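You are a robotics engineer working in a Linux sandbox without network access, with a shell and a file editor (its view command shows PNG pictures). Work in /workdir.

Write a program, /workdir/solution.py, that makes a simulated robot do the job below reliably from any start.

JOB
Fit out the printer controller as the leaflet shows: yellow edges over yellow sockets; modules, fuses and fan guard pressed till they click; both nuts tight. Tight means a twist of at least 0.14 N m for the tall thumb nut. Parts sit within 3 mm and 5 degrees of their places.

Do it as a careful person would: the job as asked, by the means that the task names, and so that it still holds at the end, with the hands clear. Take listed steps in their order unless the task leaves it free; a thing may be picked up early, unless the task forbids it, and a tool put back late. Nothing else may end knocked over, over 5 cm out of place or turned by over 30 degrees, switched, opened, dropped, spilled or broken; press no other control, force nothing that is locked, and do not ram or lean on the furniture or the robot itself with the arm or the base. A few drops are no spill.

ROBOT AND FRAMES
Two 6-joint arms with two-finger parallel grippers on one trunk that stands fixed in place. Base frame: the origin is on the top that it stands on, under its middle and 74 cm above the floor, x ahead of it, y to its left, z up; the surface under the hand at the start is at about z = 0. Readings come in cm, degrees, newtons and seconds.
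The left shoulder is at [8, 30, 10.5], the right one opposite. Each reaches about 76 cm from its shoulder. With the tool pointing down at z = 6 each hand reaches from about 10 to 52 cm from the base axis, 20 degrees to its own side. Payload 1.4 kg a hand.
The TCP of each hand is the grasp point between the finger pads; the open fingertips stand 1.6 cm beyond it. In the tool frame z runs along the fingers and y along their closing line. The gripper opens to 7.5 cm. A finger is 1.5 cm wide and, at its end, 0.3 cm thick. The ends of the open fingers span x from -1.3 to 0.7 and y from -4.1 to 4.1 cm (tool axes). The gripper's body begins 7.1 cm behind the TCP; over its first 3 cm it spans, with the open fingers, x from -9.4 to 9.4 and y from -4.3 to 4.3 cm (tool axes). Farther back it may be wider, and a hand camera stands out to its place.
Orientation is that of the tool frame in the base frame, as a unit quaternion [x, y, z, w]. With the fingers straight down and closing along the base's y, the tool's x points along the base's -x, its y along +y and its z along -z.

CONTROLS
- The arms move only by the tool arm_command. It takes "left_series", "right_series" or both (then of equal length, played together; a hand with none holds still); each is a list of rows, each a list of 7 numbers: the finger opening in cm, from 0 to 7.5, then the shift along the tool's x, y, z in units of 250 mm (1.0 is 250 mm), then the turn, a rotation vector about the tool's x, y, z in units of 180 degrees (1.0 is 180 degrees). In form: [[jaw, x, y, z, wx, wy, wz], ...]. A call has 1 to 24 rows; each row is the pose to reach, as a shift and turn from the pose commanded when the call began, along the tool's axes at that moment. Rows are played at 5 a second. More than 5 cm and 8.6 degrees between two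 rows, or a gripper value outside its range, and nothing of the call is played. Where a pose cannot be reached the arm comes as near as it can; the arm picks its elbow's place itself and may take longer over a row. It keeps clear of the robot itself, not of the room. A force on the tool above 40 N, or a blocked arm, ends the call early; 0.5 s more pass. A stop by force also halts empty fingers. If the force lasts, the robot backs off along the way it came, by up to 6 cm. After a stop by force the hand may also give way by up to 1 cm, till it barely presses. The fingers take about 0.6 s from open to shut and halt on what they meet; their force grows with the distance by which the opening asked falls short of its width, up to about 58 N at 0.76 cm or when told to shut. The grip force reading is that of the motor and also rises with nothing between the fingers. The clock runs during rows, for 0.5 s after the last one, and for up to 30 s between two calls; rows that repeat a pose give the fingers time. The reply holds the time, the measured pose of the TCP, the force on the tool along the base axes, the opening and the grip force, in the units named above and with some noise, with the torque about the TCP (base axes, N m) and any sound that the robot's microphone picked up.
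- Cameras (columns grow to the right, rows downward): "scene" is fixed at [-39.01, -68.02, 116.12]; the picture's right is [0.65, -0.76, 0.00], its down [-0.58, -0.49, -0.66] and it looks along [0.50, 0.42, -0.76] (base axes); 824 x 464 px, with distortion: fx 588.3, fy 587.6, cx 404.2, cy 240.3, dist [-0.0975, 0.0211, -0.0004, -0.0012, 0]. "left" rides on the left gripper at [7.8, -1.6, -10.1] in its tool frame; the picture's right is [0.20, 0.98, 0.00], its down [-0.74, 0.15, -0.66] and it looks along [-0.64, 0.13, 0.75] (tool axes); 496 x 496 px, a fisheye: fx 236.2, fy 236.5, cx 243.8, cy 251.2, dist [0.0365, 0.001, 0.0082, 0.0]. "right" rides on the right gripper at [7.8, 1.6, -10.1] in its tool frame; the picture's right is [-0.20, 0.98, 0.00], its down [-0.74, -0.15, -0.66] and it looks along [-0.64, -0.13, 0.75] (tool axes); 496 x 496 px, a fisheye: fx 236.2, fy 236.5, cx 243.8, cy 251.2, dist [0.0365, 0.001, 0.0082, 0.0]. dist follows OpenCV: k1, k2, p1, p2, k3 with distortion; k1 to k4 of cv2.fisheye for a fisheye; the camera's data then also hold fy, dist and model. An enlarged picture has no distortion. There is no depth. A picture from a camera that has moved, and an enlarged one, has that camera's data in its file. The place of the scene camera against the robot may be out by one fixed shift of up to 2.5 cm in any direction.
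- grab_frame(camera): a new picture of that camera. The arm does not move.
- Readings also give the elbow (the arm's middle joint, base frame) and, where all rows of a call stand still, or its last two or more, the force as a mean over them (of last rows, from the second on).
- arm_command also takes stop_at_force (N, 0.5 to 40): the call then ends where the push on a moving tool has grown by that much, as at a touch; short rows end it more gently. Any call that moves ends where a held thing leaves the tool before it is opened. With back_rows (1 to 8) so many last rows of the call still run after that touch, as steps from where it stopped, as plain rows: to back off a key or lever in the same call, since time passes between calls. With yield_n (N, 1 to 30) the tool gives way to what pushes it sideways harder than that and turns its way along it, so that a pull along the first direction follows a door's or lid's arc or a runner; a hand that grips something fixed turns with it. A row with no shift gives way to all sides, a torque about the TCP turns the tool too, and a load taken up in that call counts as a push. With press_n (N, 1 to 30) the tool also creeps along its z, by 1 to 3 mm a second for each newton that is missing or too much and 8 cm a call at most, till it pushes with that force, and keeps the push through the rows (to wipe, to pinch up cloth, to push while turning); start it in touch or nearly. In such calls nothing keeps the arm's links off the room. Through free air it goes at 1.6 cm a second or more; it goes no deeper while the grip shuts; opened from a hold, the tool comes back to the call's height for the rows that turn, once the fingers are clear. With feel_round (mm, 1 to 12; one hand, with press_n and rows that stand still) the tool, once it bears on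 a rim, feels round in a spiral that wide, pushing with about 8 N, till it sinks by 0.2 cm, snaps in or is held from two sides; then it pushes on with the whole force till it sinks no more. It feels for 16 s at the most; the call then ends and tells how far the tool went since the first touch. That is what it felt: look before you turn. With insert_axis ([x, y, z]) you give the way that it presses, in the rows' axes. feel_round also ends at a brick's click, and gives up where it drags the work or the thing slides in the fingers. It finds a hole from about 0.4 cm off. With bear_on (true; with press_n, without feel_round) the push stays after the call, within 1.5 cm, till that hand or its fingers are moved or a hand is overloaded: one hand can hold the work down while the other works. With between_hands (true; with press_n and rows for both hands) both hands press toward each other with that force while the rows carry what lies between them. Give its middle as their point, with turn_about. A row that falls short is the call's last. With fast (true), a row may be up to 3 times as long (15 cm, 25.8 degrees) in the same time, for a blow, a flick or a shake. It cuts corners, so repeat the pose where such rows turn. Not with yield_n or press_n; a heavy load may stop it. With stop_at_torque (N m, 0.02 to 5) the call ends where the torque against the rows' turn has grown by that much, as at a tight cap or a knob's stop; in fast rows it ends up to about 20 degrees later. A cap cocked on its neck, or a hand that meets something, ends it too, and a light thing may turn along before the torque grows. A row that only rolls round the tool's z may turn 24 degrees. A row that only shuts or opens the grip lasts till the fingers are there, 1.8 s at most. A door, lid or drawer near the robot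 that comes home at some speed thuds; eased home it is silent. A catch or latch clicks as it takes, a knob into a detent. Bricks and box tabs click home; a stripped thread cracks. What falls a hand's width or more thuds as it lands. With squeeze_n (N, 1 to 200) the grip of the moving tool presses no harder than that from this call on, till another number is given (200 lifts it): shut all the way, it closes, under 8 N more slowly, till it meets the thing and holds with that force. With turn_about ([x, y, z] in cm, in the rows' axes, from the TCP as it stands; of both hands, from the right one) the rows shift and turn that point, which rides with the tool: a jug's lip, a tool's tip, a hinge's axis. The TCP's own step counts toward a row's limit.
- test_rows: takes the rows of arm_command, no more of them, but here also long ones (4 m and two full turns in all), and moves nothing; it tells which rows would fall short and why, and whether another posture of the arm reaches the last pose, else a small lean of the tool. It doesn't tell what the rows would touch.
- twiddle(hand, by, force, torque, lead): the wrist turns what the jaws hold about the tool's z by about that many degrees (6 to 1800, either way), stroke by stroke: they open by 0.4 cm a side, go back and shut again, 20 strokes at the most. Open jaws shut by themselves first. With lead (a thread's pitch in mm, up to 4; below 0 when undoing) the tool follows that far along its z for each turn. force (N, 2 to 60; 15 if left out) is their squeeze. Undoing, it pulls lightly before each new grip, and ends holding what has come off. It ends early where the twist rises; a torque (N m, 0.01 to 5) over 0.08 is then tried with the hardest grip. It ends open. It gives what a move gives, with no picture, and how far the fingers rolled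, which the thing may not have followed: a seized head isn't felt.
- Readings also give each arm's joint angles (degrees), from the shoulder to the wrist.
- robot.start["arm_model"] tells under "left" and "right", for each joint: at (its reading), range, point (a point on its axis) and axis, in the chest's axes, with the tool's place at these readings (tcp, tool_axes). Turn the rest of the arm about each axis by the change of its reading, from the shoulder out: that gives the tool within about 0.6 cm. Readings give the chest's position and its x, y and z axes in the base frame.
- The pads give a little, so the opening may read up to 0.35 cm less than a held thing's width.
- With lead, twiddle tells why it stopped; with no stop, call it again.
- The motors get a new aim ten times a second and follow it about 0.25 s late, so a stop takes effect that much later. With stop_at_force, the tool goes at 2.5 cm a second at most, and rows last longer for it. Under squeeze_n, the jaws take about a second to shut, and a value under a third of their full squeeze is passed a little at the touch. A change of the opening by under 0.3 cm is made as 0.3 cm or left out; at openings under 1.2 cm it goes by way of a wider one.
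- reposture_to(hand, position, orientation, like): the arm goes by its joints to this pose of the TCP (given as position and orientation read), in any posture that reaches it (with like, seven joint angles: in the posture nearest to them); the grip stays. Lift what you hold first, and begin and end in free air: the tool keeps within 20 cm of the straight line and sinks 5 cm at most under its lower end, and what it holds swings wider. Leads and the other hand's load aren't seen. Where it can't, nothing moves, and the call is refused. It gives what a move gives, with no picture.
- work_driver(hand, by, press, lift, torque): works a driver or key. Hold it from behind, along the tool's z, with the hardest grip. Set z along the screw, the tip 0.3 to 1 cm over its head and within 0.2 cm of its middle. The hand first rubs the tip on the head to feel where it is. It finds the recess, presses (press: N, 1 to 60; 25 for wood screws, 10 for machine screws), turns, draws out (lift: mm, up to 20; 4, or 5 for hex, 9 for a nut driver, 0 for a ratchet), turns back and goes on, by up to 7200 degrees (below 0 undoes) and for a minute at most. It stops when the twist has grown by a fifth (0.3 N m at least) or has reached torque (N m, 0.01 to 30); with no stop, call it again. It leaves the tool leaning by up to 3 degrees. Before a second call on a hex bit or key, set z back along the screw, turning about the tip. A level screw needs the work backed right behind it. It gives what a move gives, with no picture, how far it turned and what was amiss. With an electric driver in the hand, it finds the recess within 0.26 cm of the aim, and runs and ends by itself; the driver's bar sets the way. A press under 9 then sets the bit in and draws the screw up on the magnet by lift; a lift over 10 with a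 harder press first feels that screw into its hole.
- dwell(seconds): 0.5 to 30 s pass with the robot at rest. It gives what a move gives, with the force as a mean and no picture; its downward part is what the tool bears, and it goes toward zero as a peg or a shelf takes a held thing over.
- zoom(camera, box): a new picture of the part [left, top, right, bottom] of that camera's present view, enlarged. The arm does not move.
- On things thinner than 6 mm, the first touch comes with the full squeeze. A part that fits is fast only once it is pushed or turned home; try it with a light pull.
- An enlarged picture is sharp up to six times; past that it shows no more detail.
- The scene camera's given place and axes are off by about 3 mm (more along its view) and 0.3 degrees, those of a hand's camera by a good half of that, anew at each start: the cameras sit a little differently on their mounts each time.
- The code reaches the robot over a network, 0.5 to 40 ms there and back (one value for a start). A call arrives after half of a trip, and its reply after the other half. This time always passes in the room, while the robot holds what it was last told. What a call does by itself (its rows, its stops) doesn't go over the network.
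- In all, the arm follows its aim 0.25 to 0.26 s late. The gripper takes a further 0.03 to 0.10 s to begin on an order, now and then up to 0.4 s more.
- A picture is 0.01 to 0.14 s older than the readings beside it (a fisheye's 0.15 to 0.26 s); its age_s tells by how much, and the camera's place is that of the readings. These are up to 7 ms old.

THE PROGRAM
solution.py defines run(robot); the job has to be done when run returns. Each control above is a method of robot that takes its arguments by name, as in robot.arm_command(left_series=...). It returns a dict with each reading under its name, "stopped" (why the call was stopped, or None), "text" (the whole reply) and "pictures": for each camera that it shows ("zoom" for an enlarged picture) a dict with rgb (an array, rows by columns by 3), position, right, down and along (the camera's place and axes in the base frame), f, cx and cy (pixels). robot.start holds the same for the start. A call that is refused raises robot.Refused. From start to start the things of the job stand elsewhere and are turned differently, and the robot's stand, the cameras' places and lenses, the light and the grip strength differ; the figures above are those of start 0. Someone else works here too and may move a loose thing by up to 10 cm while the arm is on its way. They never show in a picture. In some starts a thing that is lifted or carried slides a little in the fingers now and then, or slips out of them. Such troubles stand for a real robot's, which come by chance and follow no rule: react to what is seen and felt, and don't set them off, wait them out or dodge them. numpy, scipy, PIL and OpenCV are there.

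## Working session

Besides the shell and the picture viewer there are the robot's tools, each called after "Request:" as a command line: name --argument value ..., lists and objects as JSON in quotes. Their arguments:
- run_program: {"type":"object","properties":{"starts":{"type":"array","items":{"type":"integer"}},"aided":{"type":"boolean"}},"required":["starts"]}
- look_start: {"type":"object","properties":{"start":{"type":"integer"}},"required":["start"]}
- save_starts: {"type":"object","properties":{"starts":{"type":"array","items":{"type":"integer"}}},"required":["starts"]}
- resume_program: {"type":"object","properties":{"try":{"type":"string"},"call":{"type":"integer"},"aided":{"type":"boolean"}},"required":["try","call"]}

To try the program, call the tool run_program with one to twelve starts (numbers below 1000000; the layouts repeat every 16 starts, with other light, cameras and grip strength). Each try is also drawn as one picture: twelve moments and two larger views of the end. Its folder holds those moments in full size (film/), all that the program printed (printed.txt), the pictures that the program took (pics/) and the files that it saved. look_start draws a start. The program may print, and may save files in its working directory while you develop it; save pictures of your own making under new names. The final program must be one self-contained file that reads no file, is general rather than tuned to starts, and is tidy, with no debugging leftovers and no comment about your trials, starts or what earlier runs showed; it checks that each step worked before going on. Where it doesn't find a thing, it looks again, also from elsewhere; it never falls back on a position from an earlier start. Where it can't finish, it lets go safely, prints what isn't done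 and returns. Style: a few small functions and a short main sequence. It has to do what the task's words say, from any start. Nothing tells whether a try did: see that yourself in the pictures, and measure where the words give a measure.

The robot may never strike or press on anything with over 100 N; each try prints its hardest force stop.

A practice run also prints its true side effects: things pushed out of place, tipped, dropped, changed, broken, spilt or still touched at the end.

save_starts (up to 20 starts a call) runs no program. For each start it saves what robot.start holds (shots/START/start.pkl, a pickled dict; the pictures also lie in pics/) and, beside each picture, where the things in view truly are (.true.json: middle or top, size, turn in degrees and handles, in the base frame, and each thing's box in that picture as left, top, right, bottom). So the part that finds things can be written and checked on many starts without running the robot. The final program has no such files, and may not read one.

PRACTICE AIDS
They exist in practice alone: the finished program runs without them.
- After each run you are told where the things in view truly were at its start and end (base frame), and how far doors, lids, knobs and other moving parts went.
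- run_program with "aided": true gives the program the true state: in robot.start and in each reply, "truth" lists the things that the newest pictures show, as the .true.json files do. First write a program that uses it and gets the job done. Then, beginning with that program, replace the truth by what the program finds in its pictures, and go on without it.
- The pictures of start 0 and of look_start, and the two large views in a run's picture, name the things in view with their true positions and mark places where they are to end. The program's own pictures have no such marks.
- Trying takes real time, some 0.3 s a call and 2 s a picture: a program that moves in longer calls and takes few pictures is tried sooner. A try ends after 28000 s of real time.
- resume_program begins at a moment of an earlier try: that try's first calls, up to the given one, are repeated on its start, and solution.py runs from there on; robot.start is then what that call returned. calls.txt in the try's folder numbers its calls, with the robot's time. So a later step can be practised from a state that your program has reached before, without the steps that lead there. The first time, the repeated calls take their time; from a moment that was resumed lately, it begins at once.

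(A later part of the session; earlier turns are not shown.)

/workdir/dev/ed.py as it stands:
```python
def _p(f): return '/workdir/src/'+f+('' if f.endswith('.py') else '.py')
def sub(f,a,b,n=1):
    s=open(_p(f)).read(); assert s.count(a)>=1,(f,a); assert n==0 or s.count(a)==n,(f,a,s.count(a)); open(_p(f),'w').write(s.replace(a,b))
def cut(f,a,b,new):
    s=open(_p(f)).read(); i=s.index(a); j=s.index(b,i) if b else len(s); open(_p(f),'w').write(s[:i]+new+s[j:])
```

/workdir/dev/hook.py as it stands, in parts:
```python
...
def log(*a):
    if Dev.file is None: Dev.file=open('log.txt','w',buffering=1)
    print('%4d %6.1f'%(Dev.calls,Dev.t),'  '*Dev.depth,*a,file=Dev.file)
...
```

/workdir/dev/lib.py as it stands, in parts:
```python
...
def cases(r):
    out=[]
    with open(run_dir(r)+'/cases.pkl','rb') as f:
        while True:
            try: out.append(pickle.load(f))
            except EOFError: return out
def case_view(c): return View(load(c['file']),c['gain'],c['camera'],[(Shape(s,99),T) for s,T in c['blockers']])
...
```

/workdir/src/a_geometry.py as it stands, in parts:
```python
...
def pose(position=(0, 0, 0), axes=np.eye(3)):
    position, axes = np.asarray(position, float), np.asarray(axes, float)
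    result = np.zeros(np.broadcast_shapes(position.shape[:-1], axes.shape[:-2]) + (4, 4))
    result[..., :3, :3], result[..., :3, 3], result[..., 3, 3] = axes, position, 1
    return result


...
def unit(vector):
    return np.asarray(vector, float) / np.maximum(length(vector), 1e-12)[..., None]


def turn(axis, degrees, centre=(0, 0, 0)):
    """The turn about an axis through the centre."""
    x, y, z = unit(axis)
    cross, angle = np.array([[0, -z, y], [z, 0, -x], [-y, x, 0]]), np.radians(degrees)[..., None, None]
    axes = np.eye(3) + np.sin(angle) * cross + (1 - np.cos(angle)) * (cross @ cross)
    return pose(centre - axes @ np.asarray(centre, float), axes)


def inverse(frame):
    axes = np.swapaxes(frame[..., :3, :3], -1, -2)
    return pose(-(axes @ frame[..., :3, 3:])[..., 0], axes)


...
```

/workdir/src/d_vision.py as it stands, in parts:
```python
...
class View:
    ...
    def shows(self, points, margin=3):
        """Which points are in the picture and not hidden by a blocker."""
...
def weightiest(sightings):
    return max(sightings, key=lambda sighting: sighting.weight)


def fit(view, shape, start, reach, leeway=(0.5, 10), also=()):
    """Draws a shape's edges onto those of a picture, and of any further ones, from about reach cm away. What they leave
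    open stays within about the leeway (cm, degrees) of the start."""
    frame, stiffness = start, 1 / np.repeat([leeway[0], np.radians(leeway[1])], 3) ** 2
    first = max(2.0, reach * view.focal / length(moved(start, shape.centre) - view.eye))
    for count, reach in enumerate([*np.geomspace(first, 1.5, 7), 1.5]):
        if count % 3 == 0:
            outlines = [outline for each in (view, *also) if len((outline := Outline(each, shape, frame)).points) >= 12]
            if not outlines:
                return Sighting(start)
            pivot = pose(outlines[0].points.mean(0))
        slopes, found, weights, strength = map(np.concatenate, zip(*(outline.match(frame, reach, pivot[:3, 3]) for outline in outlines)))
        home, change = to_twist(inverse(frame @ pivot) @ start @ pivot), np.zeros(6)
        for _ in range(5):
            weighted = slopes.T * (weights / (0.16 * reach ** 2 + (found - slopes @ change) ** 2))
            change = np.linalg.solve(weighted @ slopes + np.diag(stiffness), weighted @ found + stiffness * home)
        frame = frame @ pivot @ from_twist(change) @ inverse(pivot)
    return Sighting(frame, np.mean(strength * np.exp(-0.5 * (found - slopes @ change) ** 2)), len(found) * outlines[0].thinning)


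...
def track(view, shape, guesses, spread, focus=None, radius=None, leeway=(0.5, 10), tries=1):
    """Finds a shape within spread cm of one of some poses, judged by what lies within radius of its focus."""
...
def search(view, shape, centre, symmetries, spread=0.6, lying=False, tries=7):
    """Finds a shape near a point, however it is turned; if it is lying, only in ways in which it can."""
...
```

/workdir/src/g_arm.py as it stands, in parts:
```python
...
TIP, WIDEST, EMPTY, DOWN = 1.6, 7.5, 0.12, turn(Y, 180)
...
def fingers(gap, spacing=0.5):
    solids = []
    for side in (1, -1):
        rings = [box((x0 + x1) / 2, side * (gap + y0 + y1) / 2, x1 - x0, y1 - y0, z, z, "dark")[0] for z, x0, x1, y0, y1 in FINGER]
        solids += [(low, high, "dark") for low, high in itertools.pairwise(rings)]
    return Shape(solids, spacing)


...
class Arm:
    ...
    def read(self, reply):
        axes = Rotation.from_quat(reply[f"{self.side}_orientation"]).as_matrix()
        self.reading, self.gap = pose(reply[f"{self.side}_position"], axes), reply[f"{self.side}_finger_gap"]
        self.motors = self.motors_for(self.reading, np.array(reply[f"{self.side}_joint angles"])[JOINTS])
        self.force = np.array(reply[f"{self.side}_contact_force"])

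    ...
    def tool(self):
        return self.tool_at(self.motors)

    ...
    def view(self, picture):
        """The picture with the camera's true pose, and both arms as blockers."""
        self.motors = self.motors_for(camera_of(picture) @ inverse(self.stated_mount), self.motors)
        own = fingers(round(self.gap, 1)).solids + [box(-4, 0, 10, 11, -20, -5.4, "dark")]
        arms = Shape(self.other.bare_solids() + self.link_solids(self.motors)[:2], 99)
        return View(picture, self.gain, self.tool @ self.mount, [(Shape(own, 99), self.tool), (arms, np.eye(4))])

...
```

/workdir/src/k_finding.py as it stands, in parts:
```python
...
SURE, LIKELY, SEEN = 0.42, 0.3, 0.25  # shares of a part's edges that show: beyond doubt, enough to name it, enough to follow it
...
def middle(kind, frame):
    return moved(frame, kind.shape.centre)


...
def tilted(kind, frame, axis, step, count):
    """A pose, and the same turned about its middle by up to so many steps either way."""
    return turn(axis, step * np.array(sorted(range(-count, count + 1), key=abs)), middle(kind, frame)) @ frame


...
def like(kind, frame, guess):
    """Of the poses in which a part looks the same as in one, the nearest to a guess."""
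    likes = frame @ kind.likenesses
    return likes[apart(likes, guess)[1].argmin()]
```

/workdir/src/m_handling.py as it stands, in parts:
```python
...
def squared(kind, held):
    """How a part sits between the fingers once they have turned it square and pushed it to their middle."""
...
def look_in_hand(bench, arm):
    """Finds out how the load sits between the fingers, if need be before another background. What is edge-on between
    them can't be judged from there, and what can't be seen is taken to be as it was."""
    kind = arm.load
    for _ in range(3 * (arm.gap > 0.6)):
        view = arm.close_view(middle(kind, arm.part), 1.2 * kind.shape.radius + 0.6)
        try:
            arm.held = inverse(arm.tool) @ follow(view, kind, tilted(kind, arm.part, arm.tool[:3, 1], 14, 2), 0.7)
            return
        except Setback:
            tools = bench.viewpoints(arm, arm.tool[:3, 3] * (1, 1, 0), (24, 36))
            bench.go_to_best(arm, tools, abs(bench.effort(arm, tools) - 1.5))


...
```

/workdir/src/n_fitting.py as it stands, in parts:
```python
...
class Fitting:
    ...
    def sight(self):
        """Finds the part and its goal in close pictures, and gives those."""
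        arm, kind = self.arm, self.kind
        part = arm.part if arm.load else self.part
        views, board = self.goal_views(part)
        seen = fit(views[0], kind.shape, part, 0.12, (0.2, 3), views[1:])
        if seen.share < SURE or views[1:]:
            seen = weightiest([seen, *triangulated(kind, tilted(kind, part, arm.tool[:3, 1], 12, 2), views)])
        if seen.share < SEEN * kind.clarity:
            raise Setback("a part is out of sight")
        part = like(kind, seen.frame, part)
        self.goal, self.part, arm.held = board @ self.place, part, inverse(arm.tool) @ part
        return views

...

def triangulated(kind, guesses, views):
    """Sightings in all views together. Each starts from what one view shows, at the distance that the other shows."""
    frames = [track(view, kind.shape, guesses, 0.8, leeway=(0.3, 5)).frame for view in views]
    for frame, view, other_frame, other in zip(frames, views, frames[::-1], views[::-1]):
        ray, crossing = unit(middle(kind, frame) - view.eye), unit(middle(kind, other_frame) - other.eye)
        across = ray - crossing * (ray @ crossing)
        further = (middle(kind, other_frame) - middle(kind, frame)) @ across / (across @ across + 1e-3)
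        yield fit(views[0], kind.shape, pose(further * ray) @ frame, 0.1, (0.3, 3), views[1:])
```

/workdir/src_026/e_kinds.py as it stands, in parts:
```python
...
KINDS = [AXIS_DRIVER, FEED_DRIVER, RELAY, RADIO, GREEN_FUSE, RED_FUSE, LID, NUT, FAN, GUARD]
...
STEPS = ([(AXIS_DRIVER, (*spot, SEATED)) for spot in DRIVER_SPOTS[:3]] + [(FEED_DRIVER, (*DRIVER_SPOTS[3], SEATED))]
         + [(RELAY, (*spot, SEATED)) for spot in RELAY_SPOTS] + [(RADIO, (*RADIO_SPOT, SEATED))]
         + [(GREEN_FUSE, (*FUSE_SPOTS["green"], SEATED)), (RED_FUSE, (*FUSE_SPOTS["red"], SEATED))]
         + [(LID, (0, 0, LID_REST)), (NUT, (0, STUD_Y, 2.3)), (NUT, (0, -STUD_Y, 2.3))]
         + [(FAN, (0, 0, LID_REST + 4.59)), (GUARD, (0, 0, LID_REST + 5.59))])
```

View /workdir/pics/m.png

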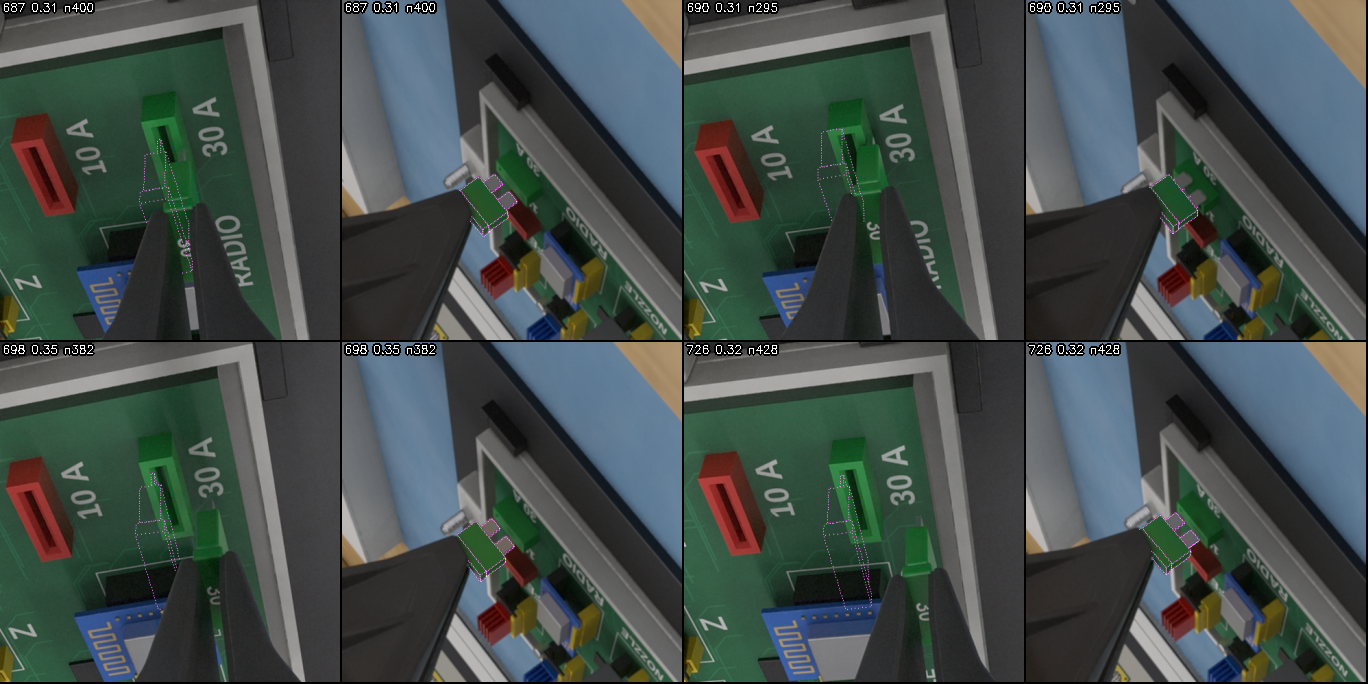

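```bash
cd /workdir/dev; export OMP_NUM_THREADS=1 OPENBLAS_NUM_THREADS=1; cat ../src/g_arm.py ../src/e_kinds.py; cat r_full.py; grep -n "miss" hook.py
```

```text
# ---------------------------------------------------------------- an arm with its hand and camera

TIP, WIDEST, EMPTY, DOWN = 1.6, 7.5, 0.12, turn(Y, 180)
ROW_UNITS = np.repeat([25, np.pi], 3)
LAG = np.array([0.15, 0.22, 0.12, 0.42, 0.4, 0.48])  # degrees that friction keeps each joint behind its command
FINGER = [(-5.6, -7.0, 0.62, 0.39, 2.59), (-0.97, -2.8, 0.57, 0.07, 0.74), (TIP, -0.58, 0.58, 0.0, 0.3)]  # z, x range, y range


class Setback(Exception):
    """Something went otherwise than planned, and the step has to be taken up again."""


class DeadEnd(Exception):
    """The job can't be taken any further."""


class Stopped(Setback):
    """A move was ended early by what the hand met."""


class NoWay(Setback):
    """A move can't be made, and so it wasn't begun."""


@functools.cache
def fingers(gap, spacing=0.5):
    solids = []
    for side in (1, -1):
        rings = [box((x0 + x1) / 2, side * (gap + y0 + y1) / 2, x1 - x0, y1 - y0, z, z, "dark")[0] for z, x0, x1, y0, y1 in FINGER]
        solids += [(low, high, "dark") for low, high in itertools.pairwise(rings)]
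    return Shape(solids, spacing)


@functools.cache
def finger_points(gap):
    """Points along the fingers' edges, as spheres of no radius."""
    shape = fingers(gap, 0.7)
    points = np.unique(np.concatenate([shape.corners, shape.points]).round(2), axis=0)
    return np.pad(points[(points[:, 2] > -2.5) | (np.arange(len(points)) % 3 == 0) | (points[:, 0] < -6.9)], ((0, 0), (0, 1)))


def palm(camera):
    """Lines with a radius that enclose the hand behind its fingers, in the tool's frame."""
    lines = [((-4.4, 0, -16), (-4.4, 0, -10), 4), ((-7.3, -3, -7.8), (-7.3, 3, -7.8), 2.4), ((-1.5, -3, -7.8), (-1.5, 3, -7.8), 2.4),
             ((1, 0, -12), camera - 2 * Z, 1.6), (camera, camera + (1, 0, -2), 2.3)]
    return [(np.array(start), np.array(end), radius) for start, end, radius in lines]


def beads(start, end, radius):
    """Spheres along a line, as rows of centre and radius."""
    return np.linspace((*start, radius), (*end, radius), int(length(end - start) / radius) + 2)


def camera_of(picture):
    return frame_along(picture["along"], picture["right"], picture["position"])


def gain_of(picture):
    """The factors that give the mat its usual colour."""
    rgb = picture["rgb"].reshape(-1, 3) / 255
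    mat = rgb[(rgb[:, 2] > 1.3 * rgb[:, 0]) & (rgb[:, 2] > 0.1)]
    return MAT / np.median(mat, 0) if len(mat) > 500 else np.ones(3)


class Arm:
    """Its joints are off their readings by offsets, and its base by a shift; every pose here is meant to be a true one."""

    def __init__(self, robot, side):
        self.robot, self.side, self.other = robot, side, None
        self.chain = Chain(robot.start["arm_model"][side], np.round(robot.start["chest position"], 1))
        picture = robot.start["pictures"][side]
        self.gain, self.offsets, self.shift = gain_of(picture), np.zeros(6), np.zeros(3)
        self.mount = self.stated_mount = inverse(self.chain.rest_tool) @ camera_of(picture)
        self.lens = View(picture, self.gain, np.eye(4))
        self.read(robot.start)
        self.opening, self.load, self.held = WIDEST, None, None
        self.lead, self.clicked = np.zeros(6), False
        self.limbs, self.sightings = self.measure_limbs(), []
        self.palm_spheres = np.concatenate([beads(*line) for line in palm(self.mount[:3, 3])])
        self.palm_solids = [bar(*line) for line in palm(self.mount[:3, 3])]

    def measure_limbs(self):
        """Lines with a radius that enclose the links behind the hand: (link, start, end, radius) in the rest posture."""
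        base, shoulder, elbow, pitch, yaw, _ = self.chain.points
        return [(0, base * (1, 1, 0), shoulder, 4.5), (1, shoulder, elbow, 4.5), (2, elbow + 3 * Z, pitch, 5.5), (3, pitch, yaw, 4),
                (4, yaw, self.chain.wrist, 4)]

    def hand_spheres(self, opening):
        return np.concatenate([self.palm_spheres, finger_points(round(opening, 1))])

    def hand_solids(self, opening):
        return self.palm_solids + fingers(round(opening, 1)).solids

    def read(self, reply):
        axes = Rotation.from_quat(reply[f"{self.side}_orientation"]).as_matrix()
        self.reading, self.gap = pose(reply[f"{self.side}_position"], axes), reply[f"{self.side}_finger_gap"]
        self.motors = self.motors_for(self.reading, np.array(reply[f"{self.side}_joint angles"])[JOINTS])
        self.force = np.array(reply[f"{self.side}_contact_force"])

    def motors_for(self, reading, roughly):
        motors = self.chain.solve(reading)
        return motors if abs(motors - roughly).max() < 2 else roughly

    @property
    def tool(self):
        return self.tool_at(self.motors)

    def motions(self, motors):
        return [pose(self.shift) @ motion for motion in self.chain.motions(motors + self.offsets)]

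    def tool_at(self, motors):
        return self.motions(motors)[-1] @ self.chain.rest_tool

    def solve(self, tool):
        return self.chain.solve(pose(-self.shift) @ tool) - self.offsets

    def slack(self, tool):
        """Degrees that the joints have to spare at a pose, a nearly straight elbow counting as a limit."""
        motors = self.solve(tool)
        return np.minimum(self.chain.slack(motors), np.nan_to_num(motors[..., 2], nan=-180) - 12)

    def spheres(self, motors, opening=None):
        """Centres and radii that cover the moving links, the hand and its load (or the bare hand, at an opening)."""
        motions = self.motions(motors)
        groups = [(motions[link], beads(*line)) for link, *line in self.limbs[1:]]
        groups.append((motions[-1] @ self.chain.rest_tool, self.hand_spheres(opening or self.width)))
        if self.load and not opening:
            points = self.load.shape.points[:: len(self.load.shape.points) // 60]
            groups.append((groups[-1][0] @ self.held, np.pad(points, ((0, 0), (0, 1)))))
        return (np.concatenate([moved(frame, spheres[:, :3]) for frame, spheres in groups], -2),
                np.concatenate([spheres[:, 3] for _, spheres in groups]))

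    @property
    def width(self):
        return self.gap if self.load else self.opening

    def link_solids(self, motors):
        motions = self.motions(motors)
        return [bar(*moved(motions[link], [start, end]), radius) for link, start, end, radius in self.limbs]

    def bare_solids(self):
        return self.link_solids(self.motors) + placed(self.tool, self.hand_solids(self.width))

    def solids(self):
        return self.bare_solids() + (placed(self.part, [self.load.shape.bounds]) if self.load else [])

    @property
    def part(self):
        """The pose of the load."""
        return self.tool @ self.held

    def call(self, control, **arguments):
        try:
            reply = getattr(self.robot, control)(**arguments)
        except self.robot.Refused as refusal:
            raise NoWay(str(refusal)) from None
        self.read(reply)
        self.other.read(reply)
        for sound in re.findall("snap|click|pop", reply["text"].partition("heard:")[2]):
            self.clicked = sound != "pop"
        return reply

    def command(self, rows, **options):
        """Plays some rows; gives the reason if they were stopped."""
        reply = self.call("arm_command", **{f"{self.side}_series": [[self.opening, *row] for row in rows]}, **options)
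        if self.load and self.gap < EMPTY:
            raise Setback("a part has slipped out")
        return reply["stopped"]

    def play(self, postures, **options):
        """Takes the motors through some postures. At the end each is led on by as much as friction holds it back,
        and the arm comes to rest."""
        reached = self.motors
        for posture in postures:
            reached = posture - np.clip(posture - reached, -LAG, LAG)
        aim = postures[-1] + LAG * np.clip((postures[-1] - reached) / 0.15, -1, 1)
        readings, base = self.chain.tool(np.array([*postures] + [aim] * 5)), self.chain.tool(self.motors + self.lead)
        for chunk in np.array_split(readings, (len(readings) + 23) // 24):
            stopped = self.command((to_twist(inverse(base) @ chunk) / ROW_UNITS).tolist(), **options)
            base, self.lead = chunk[-1], np.clip(aim - self.motors, -LAG - 0.05, LAG + 0.05) * (not stopped)
            if stopped:
                raise Stopped(stopped)

    def steps(self, corners, step=4.3):
        """Postures along straight joint moves, as far apart as two rows may be."""
        fine = np.concatenate([np.linspace(start, end, 60) for start, end in itertools.pairwise(corners)])
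        distances, angles = apart(self.chain.tool(fine[:-1]), self.chain.tool(fine[1:]))
        progress = np.r_[0, np.cumsum(np.maximum(distances / step, angles / 7.2))]
        marks = np.linspace(0, progress[-1], int(progress[-1]) + 2)[1:]
        return np.column_stack([np.interp(marks, progress, joint) for joint in fine.T])

    def line(self, start, end):
        """Postures for a straight move of the tool, or None if it can't be made."""
        tools = np.array([between(start, end, share) for share in np.linspace(0, 1, 6)[1:]])
        return list(self.solve(tools)) if self.chain.slack(self.solve(tools)).min() > 0.5 else None

    def slide(self, tool, step=2.5, **options):
        line = self.line(self.tool, tool)
        if line is None:
            raise NoWay("the arm can't make a move")
        self.play(self.steps([self.motors, *line], step), **options)

    def settle(self, tool, within=0.1, tries=3, point=TIP * Z):
        """Slides to a pose, and again while friction leaves a point of the tool short of it. Where the hand comes down
        on something, it stays there and eases off."""
        free = self.force
        for _ in range(tries):
            self.slide(tool, 1.0)
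            if (free - self.force) @ tool[:3, 2] > 9:
                return self.press(tool[:3, 2], 1, 4)
            if length(moved(self.tool, point) - moved(tool, point)) < within:
                return

    def back_off(self, distance):
        """Draws the hand back along its fingers, or as much of the way as it can."""
        for share in (1, 0.7, 0.4):
            with contextlib.suppress(NoWay):
                return self.slide(self.tool @ pose(-share * distance * Z))

    def grip(self, opening):
        """Opens or shuts the fingers, and waits till they have come to rest."""
        self.opening = float(np.clip(opening, 0, WIDEST))
        for _ in range(4):
            before = self.gap
            self.command([[0] * 6] * 2)
            if min(abs(self.gap - before), abs(self.gap - self.opening)) < 0.08:
                return

    def press(self, way, force, rows=6, **options):
        """Presses in a direction of the base frame."""
        self.command([[0] * 6] * rows, press_n=force, insert_axis=(way @ self.tool[:3, :3]).tolist(), **options)

    def view(self, picture):
        """The picture with the camera's true pose, and both arms as blockers."""
        self.motors = self.motors_for(camera_of(picture) @ inverse(self.stated_mount), self.motors)
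        own = fingers(round(self.gap, 1)).solids + [box(-4, 0, 10, 11, -20, -5.4, "dark")]
        arms = Shape(self.other.bare_solids() + self.link_solids(self.motors)[:2], 99)
        return View(picture, self.gain, self.tool @ self.mount, [(Shape(own, 99), self.tool), (arms, np.eye(4))])

    def wide_view(self):
        return self.view(self.robot.grab_frame(camera=self.side)["pictures"][self.side])

    def close_view(self, point, radius):
        local, size = moved(inverse(self.tool @ self.mount), point), len(self.lens.rgb)
        half = np.clip(self.lens.focal * np.arctan(radius / length(local)), size / 12, size / 2.5)
        middle = np.clip(self.lens.project(local), half, size - half)
        box_ = [int(edge) for edge in (*(middle - half), *(middle + half))]
        return self.view(self.robot.zoom(camera=self.side, box=box_)["pictures"]["zoom"])

    def find_fingers(self):
        """Corrects the camera's mount by where the fingers show."""
        view = self.close_view(moved(self.tool, -Z), 6)
        view.blockers = []
        seen = fit(view, fingers(round(self.gap, 2), 0.1), self.tool, 0.3, (0.15, 0.01))
        if seen.share > 0.15 and apart(seen.frame, self.tool)[0] < 0.5:
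            self.mount = inverse(seen.frame) @ view.camera
# ---------------------------------------------------------------- kinds of parts, and the leaflet's steps

def turns(count):
    return turn(Z, np.arange(count) * 360 / count)


@dataclass(eq=False)
class Kind:
    name: str
    shape: Shape
    looks: dict  # square cm of each colour that it shows on the chart, the telling one first
    lying_height: float  # of its middle, as it lies about
    top: tuple  # taken from above: the height of the fingertips, and its widths along x and y there
    side: tuple = ()  # taken from the side: the height of the fingers' edge, and its widths there
    ways_round: int = 1  # in how many turns about its z it fits
    entry: float = 0.6  # how far above its place it first meets what takes it
    clicks: bool = True
    rises: tuple = (0,)  # how much higher it may also be taken from above
    most_lean: float = 42  # of the tool that fits it
    reversible: bool = False
    seating: float = 0.35  # how far above its place it may be, once it has gone in
    clarity: float = 1  # how well its edges show

    @property
    def symmetries(self):
        return turns(self.ways_round)

    @property
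    def likenesses(self):
        """All turns that leave it looking the same."""
        return np.concatenate([self.symmetries @ turn(X, flip, self.shape.centre) for flip in (0, 180)[: 1 + self.reversible]])


def driver(name, colour):
    return Kind(name, Shape(driver_solids(colour)), {colour: 2.2, "yellow": 0.6}, 0.9, (1.4, 1.4, 1.07), (1.2, 2.03, 1.51), rises=(0, 0.25))


def fuse(colour):
    return Kind(f"{colour} fuse", Shape(fuse_solids(colour), 0.07), {colour: 2.2}, 0.4, (1.25, 0.5, 1.9), (1.15, 0.38, 1.9), 2, rises=(0, 0.15))


AXIS_DRIVER, FEED_DRIVER = driver("axis driver", "blue"), driver("feed driver", "red")
GREEN_FUSE, RED_FUSE = fuse("green"), fuse("red")
RELAY = Kind("relay", Shape(relay_solids()), dict(dull=3.8, yellow=0.2), 0.9, (1.55, 1.87, 1.56), (1.4, 1.87, 1.56), rises=(0, 0.25))
RADIO = Kind("radio", Shape(radio_solids()), dict(blue=1.8, dull=4.3), 0.9, (0.35, 2.89, 2.39), (1.2, 2.89, 2.39), rises=(0, 0.35))
LID = Kind("lid", Shape(lid_solids(), 0.2), dict(teal=12, dull=3), 3.1, (3.45, 4.8, 4.8), (), 2, 1.47, False)
NUT = Kind("thumb nut", Shape(nut_solids()), dict(dull=6, yellow=0.3), 1, (2.9, 1.92, 1.92), (2.2, 1.92, 1.92), 24, 0.8, False,
           most_lean=7, seating=0.68, clarity=0.65)
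FAN = Kind("fan", Shape(fan_solids()), dict(dull=13), 0.5, (0.15, 4.02, 4.02), (0.9, 4.02, 4.02), 4, 1.6, False)
GUARD = Kind("fan guard", Shape(guard_solids()), dict(yellow=17), 0.4, (0.12, 4.2, 4.2), (), 2, reversible=True)
KINDS = [AXIS_DRIVER, FEED_DRIVER, RELAY, RADIO, GREEN_FUSE, RED_FUSE, LID, NUT, FAN, GUARD]
ALIKE = [{AXIS_DRIVER, RADIO, RELAY, NUT, FAN}, {FEED_DRIVER, RED_FUSE}]
BOARD = Shape(board_solids(), 0.15)
LEAFLET = Shape(placed(turn(Y, -63), [box(14.85, 0, 29.7, 42, -0.1, 0, "light")]), 0.5)

LID_REST = 1.6
STEPS = ([(AXIS_DRIVER, (*spot, SEATED)) for spot in DRIVER_SPOTS[:3]] + [(FEED_DRIVER, (*DRIVER_SPOTS[3], SEATED))]
         + [(RELAY, (*spot, SEATED)) for spot in RELAY_SPOTS] + [(RADIO, (*RADIO_SPOT, SEATED))]
         + [(GREEN_FUSE, (*FUSE_SPOTS["green"], SEATED)), (RED_FUSE, (*FUSE_SPOTS["red"], SEATED))]
         + [(LID, (0, 0, LID_REST)), (NUT, (0, STUD_Y, 2.3)), (NUT, (0, -STUD_Y, 2.3))]
         + [(FAN, (0, 0, LID_REST + 4.59)), (GUARD, (0, 0, LID_REST + 5.59))])
TRACED+='find strays inspect identify pick_up close_in take_hold look_in_hand hand_over lay_down fetch chart_anew Bench.park Fitting.carry_out Fitting.post_watcher Fitting.press_home Fitting.screw_down Fitting.tighten take_stock clear_hands'.split()
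_sight=Fitting.sight
def _logged(s):
    v=_sight(s); m=to_twist(inverse(s.goal)@s.part); log('miss',m[:3],np.round(np.degrees(m[3:]),1),'views',len(v),'held',fmt(s.arm.held)); return v
Fitting.sight=_logged
_step=do_step
def do_step(bench,kind,place):
    n=STEPS.index((kind,place)); save_bench(bench,'bench%d_%d.pkl'%(n,Dev.calls)); log('STEP',n); _step(bench,kind,place); log('DONE',n)
_run=run
def run(robot): Dev.limit=2000; dev_run(robot,_run)
_play=Arm.play
def _logged_play(s,postures,**k):
    m0,l0=s.motors.copy(),s.lead.copy(); _play(s,postures,**k)
    with open('moves.pkl','ab') as f: pickle.dump(dict(side=s.side,m0=m0,l0=l0,path=np.array(postures),m1=s.motors.copy(),call=Dev.calls,force=s.force),f)
Arm.play=_logged_play
116:        b.looks,b.misses=[],[]; b.chart.relief=np.zeros(b.chart.quality.shape); b.chart.mark(board_shape(b),b.board,b.leaflet)
```

```bash
cd /workdir/dev; export OMP_NUM_THREADS=1 OPENBLAS_NUM_THREADS=1; cat > q2.py <<'EOF'
from lib import *
import re,collections
D=collections.defaultdict(list)
for run in sorted(glob.glob('/workdir/runs/02[5-7]_*')):
    step=None; gap={}; shut={}; last=None
    for l in open(run+'/log.txt'):
        m=re.search(r'STEP (\d+)',l)
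        if m: step=int(m[1])
        m=re.search(r' (l|r)(eft|ight)? .*jaw ([\d.]+) gap ([\d.]+)',l)
        if m: shut[m[1]]=float(m[3])==0
        m=re.search(r'^\s*(\d+).*miss \[(.*?)\] \[(.*?)\] views (\d) held \[(.*?) z\((.*?)\)',l)
        if m and any(shut.values()):
            p=np.array(m[5].split(),float); z=np.array(m[6].split(),float); kind=STEPS[step][0]
            c=p+z*kind.shape.centre[2]
            D[kind.name].append((c[1],np.degrees(np.arcsin(z[1])),run[-11:],int(m[1]),float(m[2].split()[2])))
for k,v in D.items():
    a=np.array([x[:2] for x in v]); free=np.array([x[4]>.5 for x in v])
    print(k,len(v),'y pct',np.round(np.percentile(abs(a[free,0]),[50,80,90,95,99]),2),'tilt',np.round(np.percentile(abs(a[free,1]),[50,90,99]),1),'| low:',np.round(np.percentile(abs(a[~free,0]),[50,90,99]),2),np.round(np.percentile(abs(a[~free,1]),[50,90,99]),1))
    if 'fuse' in k:
        R=collections.defaultdict(list)
        for x in v: R[x[2]].append(x[0])
        print('   ',' '.join('%s:%.2f/%.2f(%d)'%(r[-2:],np.median(y),max(y,key=abs),len(y)) for r,y in R.items()))
EOF
python q2.py
```

```text
axis driver 792 y pct [0.01 0.03 0.04 0.04 0.06] tilt [0.  0.6 2.9] | low: [0.01 0.04 0.07] [0.  0.6 2.3]
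feed driver 239 y pct [0.01 0.03 0.04 0.04 0.17] tilt [0.  0.6 3.1] | low: [0.01 0.04 0.04] [0.  0.6 1.1]
relay 458 y pct [0.02 0.04 0.05 0.13 0.19] tilt [0.6 2.2 8.6] | low: [0.02 0.05 0.18] [0.6 1.7 4.3]
radio 180 y pct [0.3  0.31 0.32 0.32 0.33] tilt [ 1.1 11.5 14.5] | low: [0.3  0.32 0.33] [1.1 4.6 7.3]
green fuse 212 y pct [0.03 0.14 0.72 0.98 1.7 ] tilt [1.1 3.4 6.5] | low: [0.04 0.94 1.88] [1.1 5.3 7.1]
    17:0.02/0.03(4) 20:0.03/0.10(12) 23:0.04/0.04(5) 24:0.01/0.03(5) 25:0.01/0.04(6) 26:-0.01/-0.03(15) 27:0.04/0.05(5) 31:0.02/-0.08(6) 35:0.05/0.06(5) 34:-0.04/-0.05(5) 53:0.01/0.05(23) 54:0.06/0.07(5) 55:0.01/-0.04(5) 56:0.04/0.04(6) 58:-0.59/-0.92(22) 59:0.01/0.08(6) 61:0.00/0.03(5) 63:0.05/0.06(5) 64:0.03/0.04(4) 65:0.03/0.04(5) 67:0.05/0.07(6) 68:-1.04/-2.01(21) 72:0.03/0.04(4) 74:0.01/0.05(10) 78:-0.60/-0.96(13) 79:0.01/0.01(4)
red fuse 143 y pct [0.03 0.05 0.09 0.42 0.45] tilt [1.1 3.4 6. ] | low: [0.03 0.08 0.51] [1.1 7.1 9.3]
    17:0.02/0.05(6) 20:0.04/0.14(12) 23:0.03/0.05(7) 24:0.01/0.02(13) 25:0.04/0.05(6) 31:0.05/0.05(4) 35:0.05/0.08(5) 34:-0.02/-0.20(13) 53:0.02/0.04(9) 54:0.04/0.04(7) 55:0.06/0.07(4) 56:0.03/0.06(5) 59:-0.00/-0.01(5) 63:0.02/0.05(4) 65:0.03/0.05(5) 67:0.02/0.04(8) 72:-0.35/-0.61(21) 78:0.02/0.03(5) 79:0.05/0.06(4)
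lid 239 y pct [0.03 0.07 0.1  0.11 0.21] tilt [0.  0.6 1.1] | low: [0.02 0.06 0.13] [0.6 1.1 1.7]Traceback (most recent call last):
  File "/workdir/dev/q2.py", line 18, in <module>
    print(k,len(v),'y pct',np.round(np.percentile(abs(a[free,0]),[50,80,90,95,99]),2),'tilt',np.round(np.percentile(abs(a[free,1]),[50,90,99]),1),'| low:',np.round(np.percentile(abs(a[~free,0]),[50,90,99]),2),np.round(np.percentile(abs(a[~free,1]),[50,90,99]),1))
                                                                                                                                                                    ~~~~~~~~~~~~~^^^^^^^^^^^^^^^^^^^^^^^^^^^^
    return _quantile_unchecked(
        a, q, axis, out, overwrite_input, method, keepdims, weights)
    return _ureduce(a,
                    func=_quantile_ureduce_func,
    ...<5 lines>...
                    overwrite_input=overwrite_input,
                    method=method)
    r = func(a, **kwargs)
    result = _quantile(arr,
                       quantiles=q,
    ...<2 lines>...
                       out=out,
                       weights=wgt)
    slices_having_nans = np.isnan(arr[-1, ...])
                                  ~~~^^^^^^^^^
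IndexError: index -1 is out of bounds for axis 0 with size 0
```

```bash
cd /workdir/dev; export OMP_NUM_THREADS=1 OPENBLAS_NUM_THREADS=1; cat ../src/k_finding.py; sed -n 1,200p hook.py | grep -n -A22 "def _case\|cases.pkl" | head -60
```

```text
# ---------------------------------------------------------------- finding a part

SURE, LIKELY, SEEN = 0.42, 0.3, 0.25  # shares of a part's edges that show: beyond doubt, enough to name it, enough to follow it
STRAY_CELL = 0.1


def middle(kind, frame):
    return moved(frame, kind.shape.centre)


def look_at(bench, arm, point, nearest):
    """Brings a camera near a point, somewhat aslant and from a new side, and takes what it shows into the chart."""
    if abs(point[1] - arm.other.tool[1, 3]) < 45:
        bench.park(arm.other)
    tools = bench.viewpoints(arm, point, (nearest, 48), count=8000)
    rays = (tools @ arm.mount)[:, :3, 3] - point
    stale = sum(np.maximum(30 - angle_between(rays, ray), 0) / 7 for spot, ray in bench.looks if length(spot - point) < 3)
    bench.go_to_best(arm, tools, bench.effort(arm, tools) + (length(rays) / 17) ** 3 + abs(angle_between(rays, Z) - 25) / 8 + stale)
    bench.looks.append((point, moved(arm.tool, arm.mount[:3, 3]) - point))
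    bench.chart.add(bench_view(bench, arm))


def grounded(bench, kind, eye, frame):
    """A pose slid along the line of sight till the part rests on what is under it."""
    centre, lowest = middle(kind, frame), moved(frame, kind.shape.corners)[:, 2].min()
    rise = np.clip(lowest, -0.1, bench.chart.ground(centre, kind.shape.radius) + 0.1) - lowest
    return pose((centre - eye) * rise / (centre - eye)[2]) @ frame


def lookalikes(kind):
    return [other for other in KINDS if other is kind or any({kind, other} <= group for group in ALIKE)]


def is_loose(bench, kind, eye, frame):
    """Whether a part could be lying like this, and isn't one of those that have been fitted."""
    centre = middle(kind, frame)
    offsets = [middle(other, bench.board @ pose(place)) - centre for other, place in bench.fitted if other in lookalikes(kind)]
    return (apart(frame, grounded(bench, kind, eye, frame))[0] < 0.07 * length(centre - eye)
            and all(length(offset) > 1.8 or length(np.cross(offset, unit(centre - eye))) > 0.8 for offset in offsets))


def shows_its_colour(view, kind, frame):
    odds = dict(zip(np.array(COLOURS)[np.unique(kind.shape.colours)], colour_odds(view, kind.shape, frame)))
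    telling = odds.get(next(iter(kind.looks)))
    return telling is None or telling.sum() > 0.7 * max(len(telling), 12)


def identify(bench, arm, kind, point):
    """The kind of the part at a point, which is thought to be of the kind given, and its pose; or None, None."""
    view, best = arm.close_view(point, 1.2 * kind.shape.radius + 2), (0, None, None)
    for other in lookalikes(kind):
        centre = point + (other.lying_height - 0.6) * Z
        seen = search(view, other.shape, centre, other.symmetries, 0.8 + 0.15 * other.shape.radius, True)
        worth, odds = merit(view, other.shape, seen), np.concatenate(colour_odds(view, other.shape, seen.frame))
        if (worth > (LIKELY if other.shape.radius < 2.5 else SURE) and odds.mean() > 0.2 and shows_its_colour(view, other, seen.frame)
                and is_loose(bench, other, view.eye, seen.frame)):
            likes = grounded(bench, other, view.eye, seen.frame) @ other.likenesses
            best = max(best, (worth * odds.mean() * other.shape.radius, other, likes[likes[:, 2, 2].argmax()]), key=lambda entry: entry[0])
    return best[1:]


def inspect(bench, arm, kind, point):
    """Looks for a part about a point; gives its pose, or None. What else is found there is noted."""
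    look_at(bench, arm, point, 30 if kind is LID else 20)
    nearby = [spot for spot in bench.chart.spots(kind) if length(spot[:2] - point[:2]) < 2 + 0.3 * kind.shape.radius]
    point = min(nearby, key=lambda spot: length(spot - point), default=point)
    found, frame = identify(bench, arm, kind, point)
    bench.note(point if found is None else middle(found, frame) - (found.lying_height - 0.6) * Z, found)
    return frame if found is kind else None


def unexplained(view, shape, frame, kind):
    """Points just over the board's shape where a picture shows a kind's colours though it shouldn't, the largest patch
    first. The board's lettering is thin and bright, and is left out."""
    eye, points = moved(inverse(frame), view.eye), moved(pose(2 * Z) @ turn(Z, 30), grid(round(26 / STRAY_CELL), STRAY_CELL))
    depths, colours = (values.reshape(*points.shape[:2], 1) for values in shape.cast(eye, (points - eye).reshape(-1, 3)))
    hits = eye + np.minimum(depths, 9) * (points - eye)
    expected = cv2.dilate((colours == np.arange(len(COLOURS))).astype(np.uint8), np.ones((5, 5)))
    rgb = view.sample(view.pixels(moved(frame, points)), 1)
    alike = likeness(cv2.morphologyEx(rgb, cv2.MORPH_OPEN, np.ones((5, 5))), RANGES)
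    own = [colour for colour in np.unique(kind.shape.colours) if COLOURS[colour] not in ("light", "hole")]
    odd = ((expected * alike).max(-1) < 0.15) & (alike[..., own].max(-1) > 0.6)
    odd &= (abs(hits) < (6.7, 10.3, 9)).all(-1) & view.shows(moved(frame, points), 6)
    odd = cv2.morphologyEx(odd.astype(np.uint8), cv2.MORPH_OPEN, np.ones((3, 3)))
    count, labels = cv2.connectedComponents(cv2.dilate(odd, np.ones((5, 5))))
    patches = sorted((hits[labels * odd == label] for label in range(1, count)), key=len, reverse=True)
    return [moved(frame, patch.mean(0) + 0.65 * unit(eye - patch.mean(0))) for patch in patches if len(patch) * STRAY_CELL ** 2 > 0.7]


def strays(bench, kind):
    """Looks for a part that may have fallen onto the board."""
    shape, centre = board_shape(bench), moved(bench.board, 2 * Z)
    arm = bench.nearest(centre)
    try:
        look_at(bench, arm, centre, 24)
    except NoWay:
        return []
    view = arm.close_view(centre, 14)
    return unexplained(view, shape, track(view, shape, [bench.board], 1.0, leeway=(0.5, 1)).frame, kind)


def leads(bench, kind):
    """Points to look at, each chosen when the last has failed: where a kind was seen, then the board if it is gone from
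    there, then likely spots that haven't been looked at; then the like on a new chart."""
    def noted():
        return [point for point, found in bench.notes[::-1] if found is kind]

    for count in range(3):
        if count:
            chart_anew(bench)
        if count or noted():
            yield from noted()[:1]
            for _ in range(2):
                yield from strays(bench, kind)[:2]
        for _ in range(9):
            spots = [spot for spot in bench.chart.spots(kind) if all(length(spot[:2] - point[:2]) > 2.2 for point, _ in bench.notes)]
            yield from (noted() + spots)[:1]


def find(bench, kind):
    """A loose part's pose, and the arm that saw it."""
    for point in leads(bench, kind):
        arm = bench.nearest(point)
        bench.note(point, None)
        with contextlib.suppress(NoWay):
            frame = inspect(bench, arm, kind, point)
            if frame is not None:
                return arm, frame
    raise DeadEnd("a part isn't to be found")


def tilted(kind, frame, axis, step, count):
    """A pose, and the same turned about its middle by up to so many steps either way."""
    return turn(axis, step * np.array(sorted(range(-count, count + 1), key=abs)), middle(kind, frame)) @ frame


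def follow(view, kind, guesses, spread, lying=False):
    """A part's pose near the first of some guesses."""
    shape, guess = kind.shape, guesses[0]

    def oddness(frame):
        return lying * shape.tilt(frame) + min(apart(like(kind, frame, guess), guess)[1], 50)

    seen = track(view, shape, guesses, spread, tries=3)
    if lying and shape.tilt(seen.frame) > 8:
        seen = ranked(view, shape, [seen, track(view, shape, [shape.laid_level(seen.frame)], 0.8)], oddness)[0]
    if seen.share < SURE * kind.clarity:
        seen = ranked(view, shape, [seen, search(view, shape, middle(kind, guess), kind.symmetries, spread, lying)], oddness)[0]
    if kind.ways_round == 1:
        turned = fit(view, shape, seen.frame @ turn(Z, 180, shape.centre * (0, 1, 0)), 0.1)
        seen = turned if turned.share > seen.share + 0.06 else seen
    if seen.share < SEEN * kind.clarity or colour_match(view, shape, seen.frame) < 0.005:
        raise Setback("a part is out of sight")
    return like(kind, seen.frame, guess)


def like(kind, frame, guess):
    """Of the poses in which a part looks the same as in one, the nearest to a guess."""
    likes = frame @ kind.likenesses
    return likes[apart(likes, guess)[1].argmin()]
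68:        with open('cases.pkl','ab') as out:
69-            pickle.dump(dict(fn=name,call=Dev.calls,**vd(view),also=also,shape=n,args=a[:3] if also else a,kw=k,frame=r.frame,share=r.share,count=r.count),out)
70-        log('~',name+'2'*bool(also),n if isinstance(n,str) else 'shape',fmt(r))
71-        return r
72-    globals()[name]=g
73-_init=View.__init__
74-def _view_init(s,picture,gain,*a,**k): _init(s,picture,gain,*a,**k); s.file=picture.get('file'); s.gain=gain
75-View.__init__=_view_init
76-for _n in ('fit','track','search'): record(_n)
77-TRACED='get_bearings sweep study_board find_leaflet'.split()
78-class Pk(pickle.Pickler):
79-    def persistent_id(s,o):
80-        if isinstance(o,Kind): return ('kind',o.name)
81-        if isinstance(o,Proxy): return ('robot',)
82-        if type(o).__module__==Bench.__module__ and not isinstance(o,type):
83-            if id(o) in s.seen: return ('ref',id(o))
84-            s.seen[id(o)]=o; return ('obj',id(o),type(o).__name__)
85-def save_bench(bench,name):
86-    if isinstance(bench.chart.__dict__.get('colours'),dict): bench.chart.forget_colours()
87-    with open(name,'wb') as f:
88-        p=Pk(f); p.seen={}; p.dump(bench); done=set()
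89-        while len(done)<len(p.seen):
90-            for i,o in list(p.seen.items()):
```

```bash
cd /workdir/dev; export OMP_NUM_THREADS=1 OPENBLAS_NUM_THREADS=1; python - <<'EOF'
from ed import *
sub('d_vision','''    open stays within about the leeway (cm, degrees) of the start."""
    frame, stiffness = start, 1 / np.repeat([leeway[0], np.radians(leeway[1])], 3) ** 2''','''    open stays within about the leeway (cm, degrees; or these for each of the shape's axes) of the start."""
    frame, stiffness = start, 1 / np.r_[np.ones(3) * leeway[0], np.ones(3) * np.radians(leeway[1])] ** 2''')
sub('n_fitting','''        seen = fit(views[0], kind.shape, part, 0.12, (0.2, 3), views[1:])
        if seen.share < SURE or views[1:]:
            seen = weightiest([seen, *triangulated(kind, tilted(kind, part, arm.tool[:3, 1], 12, 2), views)])
''','''        guesses = tilted(kind, part, arm.tool[:3, 1], 12, 2)
        seen = midway(kind, guesses, views, arm.tool) if arm.load and arm.gap < THIN else triangulated(kind, guesses, views)
''')
cut('n_fitting','def triangulated(',None,'''def slid(kind, frame, eye, point, normal):
    """A pose slid along the line of sight till the part's middle lies in a plane."""
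    ray = unit(middle(kind, frame) - eye)
    return pose(ray * ((point - middle(kind, frame)) @ normal) * (ray @ normal) / ((ray @ normal) ** 2 + 1e-3)) @ frame


def triangulated(kind, guesses, views):
    """A part's sighting in all views together. It is fitted from the first guess, and from what each view shows, at the
    distance that the other shows."""
    sightings = [fit(views[0], kind.shape, guesses[0], 0.12, (0.2, 3), views[1:])]
    if sightings[0].share < SURE or views[1:]:
        shown = [(track(view, kind.shape, guesses, 0.8, leeway=(0.3, 5)).frame, view.eye) for view in views]
        for (frame, eye), (other_frame, other_eye) in zip(shown, shown[::-1]):
            ray, crossing = unit(middle(kind, frame) - eye), unit(middle(kind, other_frame) - other_eye)
            start = slid(kind, frame, eye, middle(kind, other_frame), unit(ray - crossing * (ray @ crossing)))
            sightings.append(fit(views[0], kind.shape, start, 0.1, (0.3, 3), views[1:]))
    return weightiest(sightings)


def midway(kind, guesses, views, tool):
    """The like for a thin part. The hand that holds it sees little but its edge, so it is kept midway between the fingers."""
    starts = [slid(kind, track(view, kind.shape, guesses, 0.8, leeway=(0.3, 5)).frame, view.eye, tool[:3, 3], tool[:3, 1]) for view in views[1:]]
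    leeway = np.where(np.arange(3) == kind.shape.sizes.argmin(), [[0.002], [3]], [[0.2], [0.1]])
    return weightiest(fit(views[0], kind.shape, tool @ squared(kind, inverse(tool) @ start), 0.12, leeway, views[1:]) for start in (guesses[0], *starts))
''')
sub('g_arm','TIP, WIDEST, EMPTY, DOWN = 1.6, 7.5, 0.12, turn(Y, 180)','TIP, DOWN = 1.6, turn(Y, 180)\nEMPTY, THIN, WIDEST = 0.12, 0.6, 7.5  # openings of the fingers')
sub('m_handling','(arm.gap > 0.6)','(arm.gap > THIN)')
EOF
sed -n 1,3p lib.py; cat > q3.py <<'EOF'
from lib import *
import re
rows=[]
for run in sorted(glob.glob('/workdir/runs/02[67]_*')):
    if sys.argv[1:] and run[-2:] not in sys.argv[1:]: continue
    try: C=cases(run)
    except Exception as e: continue
    log=open(run+'/log.txt').read()
    for name in ('green fuse','red fuse'):
        kind=[k for k in KINDS if k.name==name][0]
        calls=sorted({c['call'] for c in C if c['shape']==name and c.get('also')}); held=None; out=[]
        for call in calls:
            cs=[c for c in C if c['call']==call and c['shape']==name and c.get('also')]; c=cs[0]
            views=[case_view(c),case_view(c['also'][0])]; tool=c['blockers'][0][1]
            gapline=re.findall(r'^\s*%d .*miss'%call,log,re.M)
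            fing=np.array(c['blockers'][0][0][0][0]); gap=2*abs(np.array(c['blockers'][0][0][1][1])[:,1]).min()
            if gap>.6: continue
            if held is None or call-last>12: held=inverse(tool)@c['args'][0]
            last=call
            part=tool@held; old=max(cs,key=lambda c:(c['share']-.12)*c['count'])
            s=midway(kind,tilted(kind,part,tool[:3,1],12,2),views,tool); held=inverse(tool)@like(kind,s.frame,part)
            oh=inverse(tool)@old['frame']
            out.append('%d %.2f/%.2f %s/%s %.0f'%(call,s.share,old['share'],np.round(held[:3,3],2),np.round(oh[:3,3],2),np.degrees(np.arcsin(held[0,2]))))
        print(run[-2:],name); print('  '+'\n  '.join(out[:9]))
EOF
python q3.py 68 78 72 58 65 | sed 's/  */ /g'
```

```text
import glob,os,sys,pickle,time,json
for _f in sorted(glob.glob('/workdir/src/*.py')): exec(compile(open(_f).read(),_f,'exec'))
np.set_printoptions(precision=3,suppress=True,linewidth=200)
58 green fuse
 551 0.55/0.40 [-0.1 0. 3.42]/[ 0.21 -0.45 3.58] -12
 556 0.58/0.49 [-0.1 0. 3.44]/[ 0.36 -0.6 3.65] -13
 561 0.56/0.46 [-0.09 0. 3.43]/[ 0.43 -0.68 3.67] -13
 566 0.55/0.47 [-0.1 0. 3.45]/[ 0.44 -0.69 3.7 ] -13
 571 0.58/0.48 [-0.1 0. 3.43]/[ 0.3 -0.51 3.63] -12
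 574 0.55/0.46 [-0.1 0. 3.45]/[ 0.49 -0.71 3.72] -12
 577 0.55/0.48 [-0.26 0. 3.47]/[ 0.41 -0.84 3.77] -11
 582 0.41/0.38 [0.03 0. 3.36]/[ 0.7 -0.94 3.71] -15
 585 0.44/0.42 [-0.03 0. 3.38]/[ 0.55 -0.69 3.69] -13
58 red fuse
 
65 green fuse
 605 0.37/0.42 [-0.26 0. 2.74]/[-0.34 0.07 2.73] 3
 610 0.42/0.41 [-0.28 0. 2.72]/[-0.29 0.02 2.68] 3
 615 0.43/0.43 [-0.29 0. 2.73]/[-0.29 0.01 2.73] 4
 618 0.34/0.44 [-0.3 0.01 2.72]/[-0.31 0.07 2.72] 4
 624 0.33/0.48 [-0.3 0. 2.68]/[-0.35 0.07 2.69] 5
65 red fuse
 662 0.42/0.51 [0.46 0. 2.95]/[0.43 0.12 2.96] -1
 667 0.51/0.59 [0.42 0.01 2.97]/[0.41 0.06 2.98] -1
 672 0.46/0.55 [0.44 0. 2.96]/[0.42 0.07 2.96] -1
 675 0.51/0.54 [0.42 0. 2.98]/[0.42 0.03 2.99] -1
 679 0.48/0.50 [ 0.46 -0. 2.97]/[0.46 0. 2.98] -2
68 green fuse
 678 0.33/0.26 [0.12 0. 3.39]/[ 0.26 -0.23 3.46] -12
 683 0.40/0.31 [0.12 0. 3.41]/[ 0.25 -0.24 3.5 ] -12
 687 0.39/0.31 [0.1 0. 3.42]/[ 0.26 -0.27 3.52] -12
 690 0.35/0.31 [0.1 0. 3.45]/[ 0.38 -0.55 3.63] -12
 693 0.38/0.31 [0.12 0. 3.41]/[ 0.39 -0.52 3.57] -12
 698 0.37/0.35 [0.12 0. 3.39]/[ 0.65 -0.93 3.61] -12
 703 0.34/0.35 [0.11 0. 3.41]/[ 0.72 -0.94 3.64] -12
 708 0.34/0.33 [0.11 0. 3.41]/[ 0.74 -0.94 3.66] -12
 713 0.34/0.32 [0.11 0. 3.42]/[ 0.68 -0.88 3.65] -13
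68 red fuse
 
72 green fuse
 580 0.46/0.54 [0.91 0. 3.02]/[0.89 0.07 3.02] -25
 584 0.51/0.55 [0.89 0. 3.04]/[0.88 0.03 3.04] -25
 587 0.48/0.56 [0.89 0. 3.03]/[0.88 0.04 3.03] -25
 593 0.43/0.57 [0.9 0. 2.98]/[0.88 0.07 2.98] -26
72 red fuse
 633 0.41/0.46 [-0.03 -0. 3.38]/[-0.04 0.07 3.38] -12
 638 0.44/0.45 [-0.02 0. 3.39]/[ 0.01 -0.02 3.4 ] -12
 643 0.54/0.50 [-0.05 -0. 3.38]/[ 0.07 -0.18 3.39] -11
 648 0.52/0.39 [-0.02 0. 3.34]/[ 0.17 -0.38 3.4 ] -11
 652 0.50/0.41 [-0.05 0. 3.37]/[ 0.1 -0.41 3.49] -12
 657 0.50/0.39 [-0.03 0. 3.36]/[ 0.11 -0.43 3.48] -12
 662 0.46/0.40 [-0.04 0. 3.37]/[ 0.14 -0.48 3.47] -12
 667 0.50/0.40 [-0.03 0. 3.36]/[ 0.11 -0.42 3.4 ] -12
 672 0.51/0.39 [-0.04 0. 3.38]/[ 0.07 -0.37 3.46] -12
78 green fuse
 543 0.54/0.31 [0. 0. 2.37]/[ 0.76 -0.64 2.67] -1
 548 0.51/0.37 [0.01 0. 2.34]/[ 0.93 -0.72 2.72] -2
 553 0.50/0.36 [-0. 0. 2.34]/[ 0.98 -0.72 2.71] -1
 557 0.52/0.30 [0. 0. 2.33]/[ 0.93 -0.66 2.69] -1
 560 0.57/0.41 [-0.03 0. 2.41]/[ 1.38 -1.06 2.98] -2
 563 0.50/0.30 [0.01 0. 2.29]/[ 1.38 -1.01 2.77] -1
 568 0.52/0.25 [-0.06 0.01 2.35]/[ 1.41 -1.01 2.77] 1
 575 0.49/0.22 [-0.02 0. 2.35]/[ 2.4 -0.72 3.27] -1
 581 0.50/0.19 [-0.03 0. 2.37]/[ 1.58 -0.85 3.95] -1
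78 red fuse
 931 0.51/0.36 [0.19 0. 2.26]/[ 0.11 -0.01 2.3 ] -3
 936 0.49/0.48 [ 0.18 -0. 2.24]/[ 0.15 -0.01 2.24] -3
 941 0.43/0.45 [0.2 0. 2.22]/[ 0.2 -0. 2.22] -4
 944 0.36/0.38 [0.19 0. 2.24]/[ 0.17 -0.01 2.24] -3
 948 0.44/0.42 [ 0.24 -0. 2.28]/[ 0.17 -0.01 2.15] -6
```

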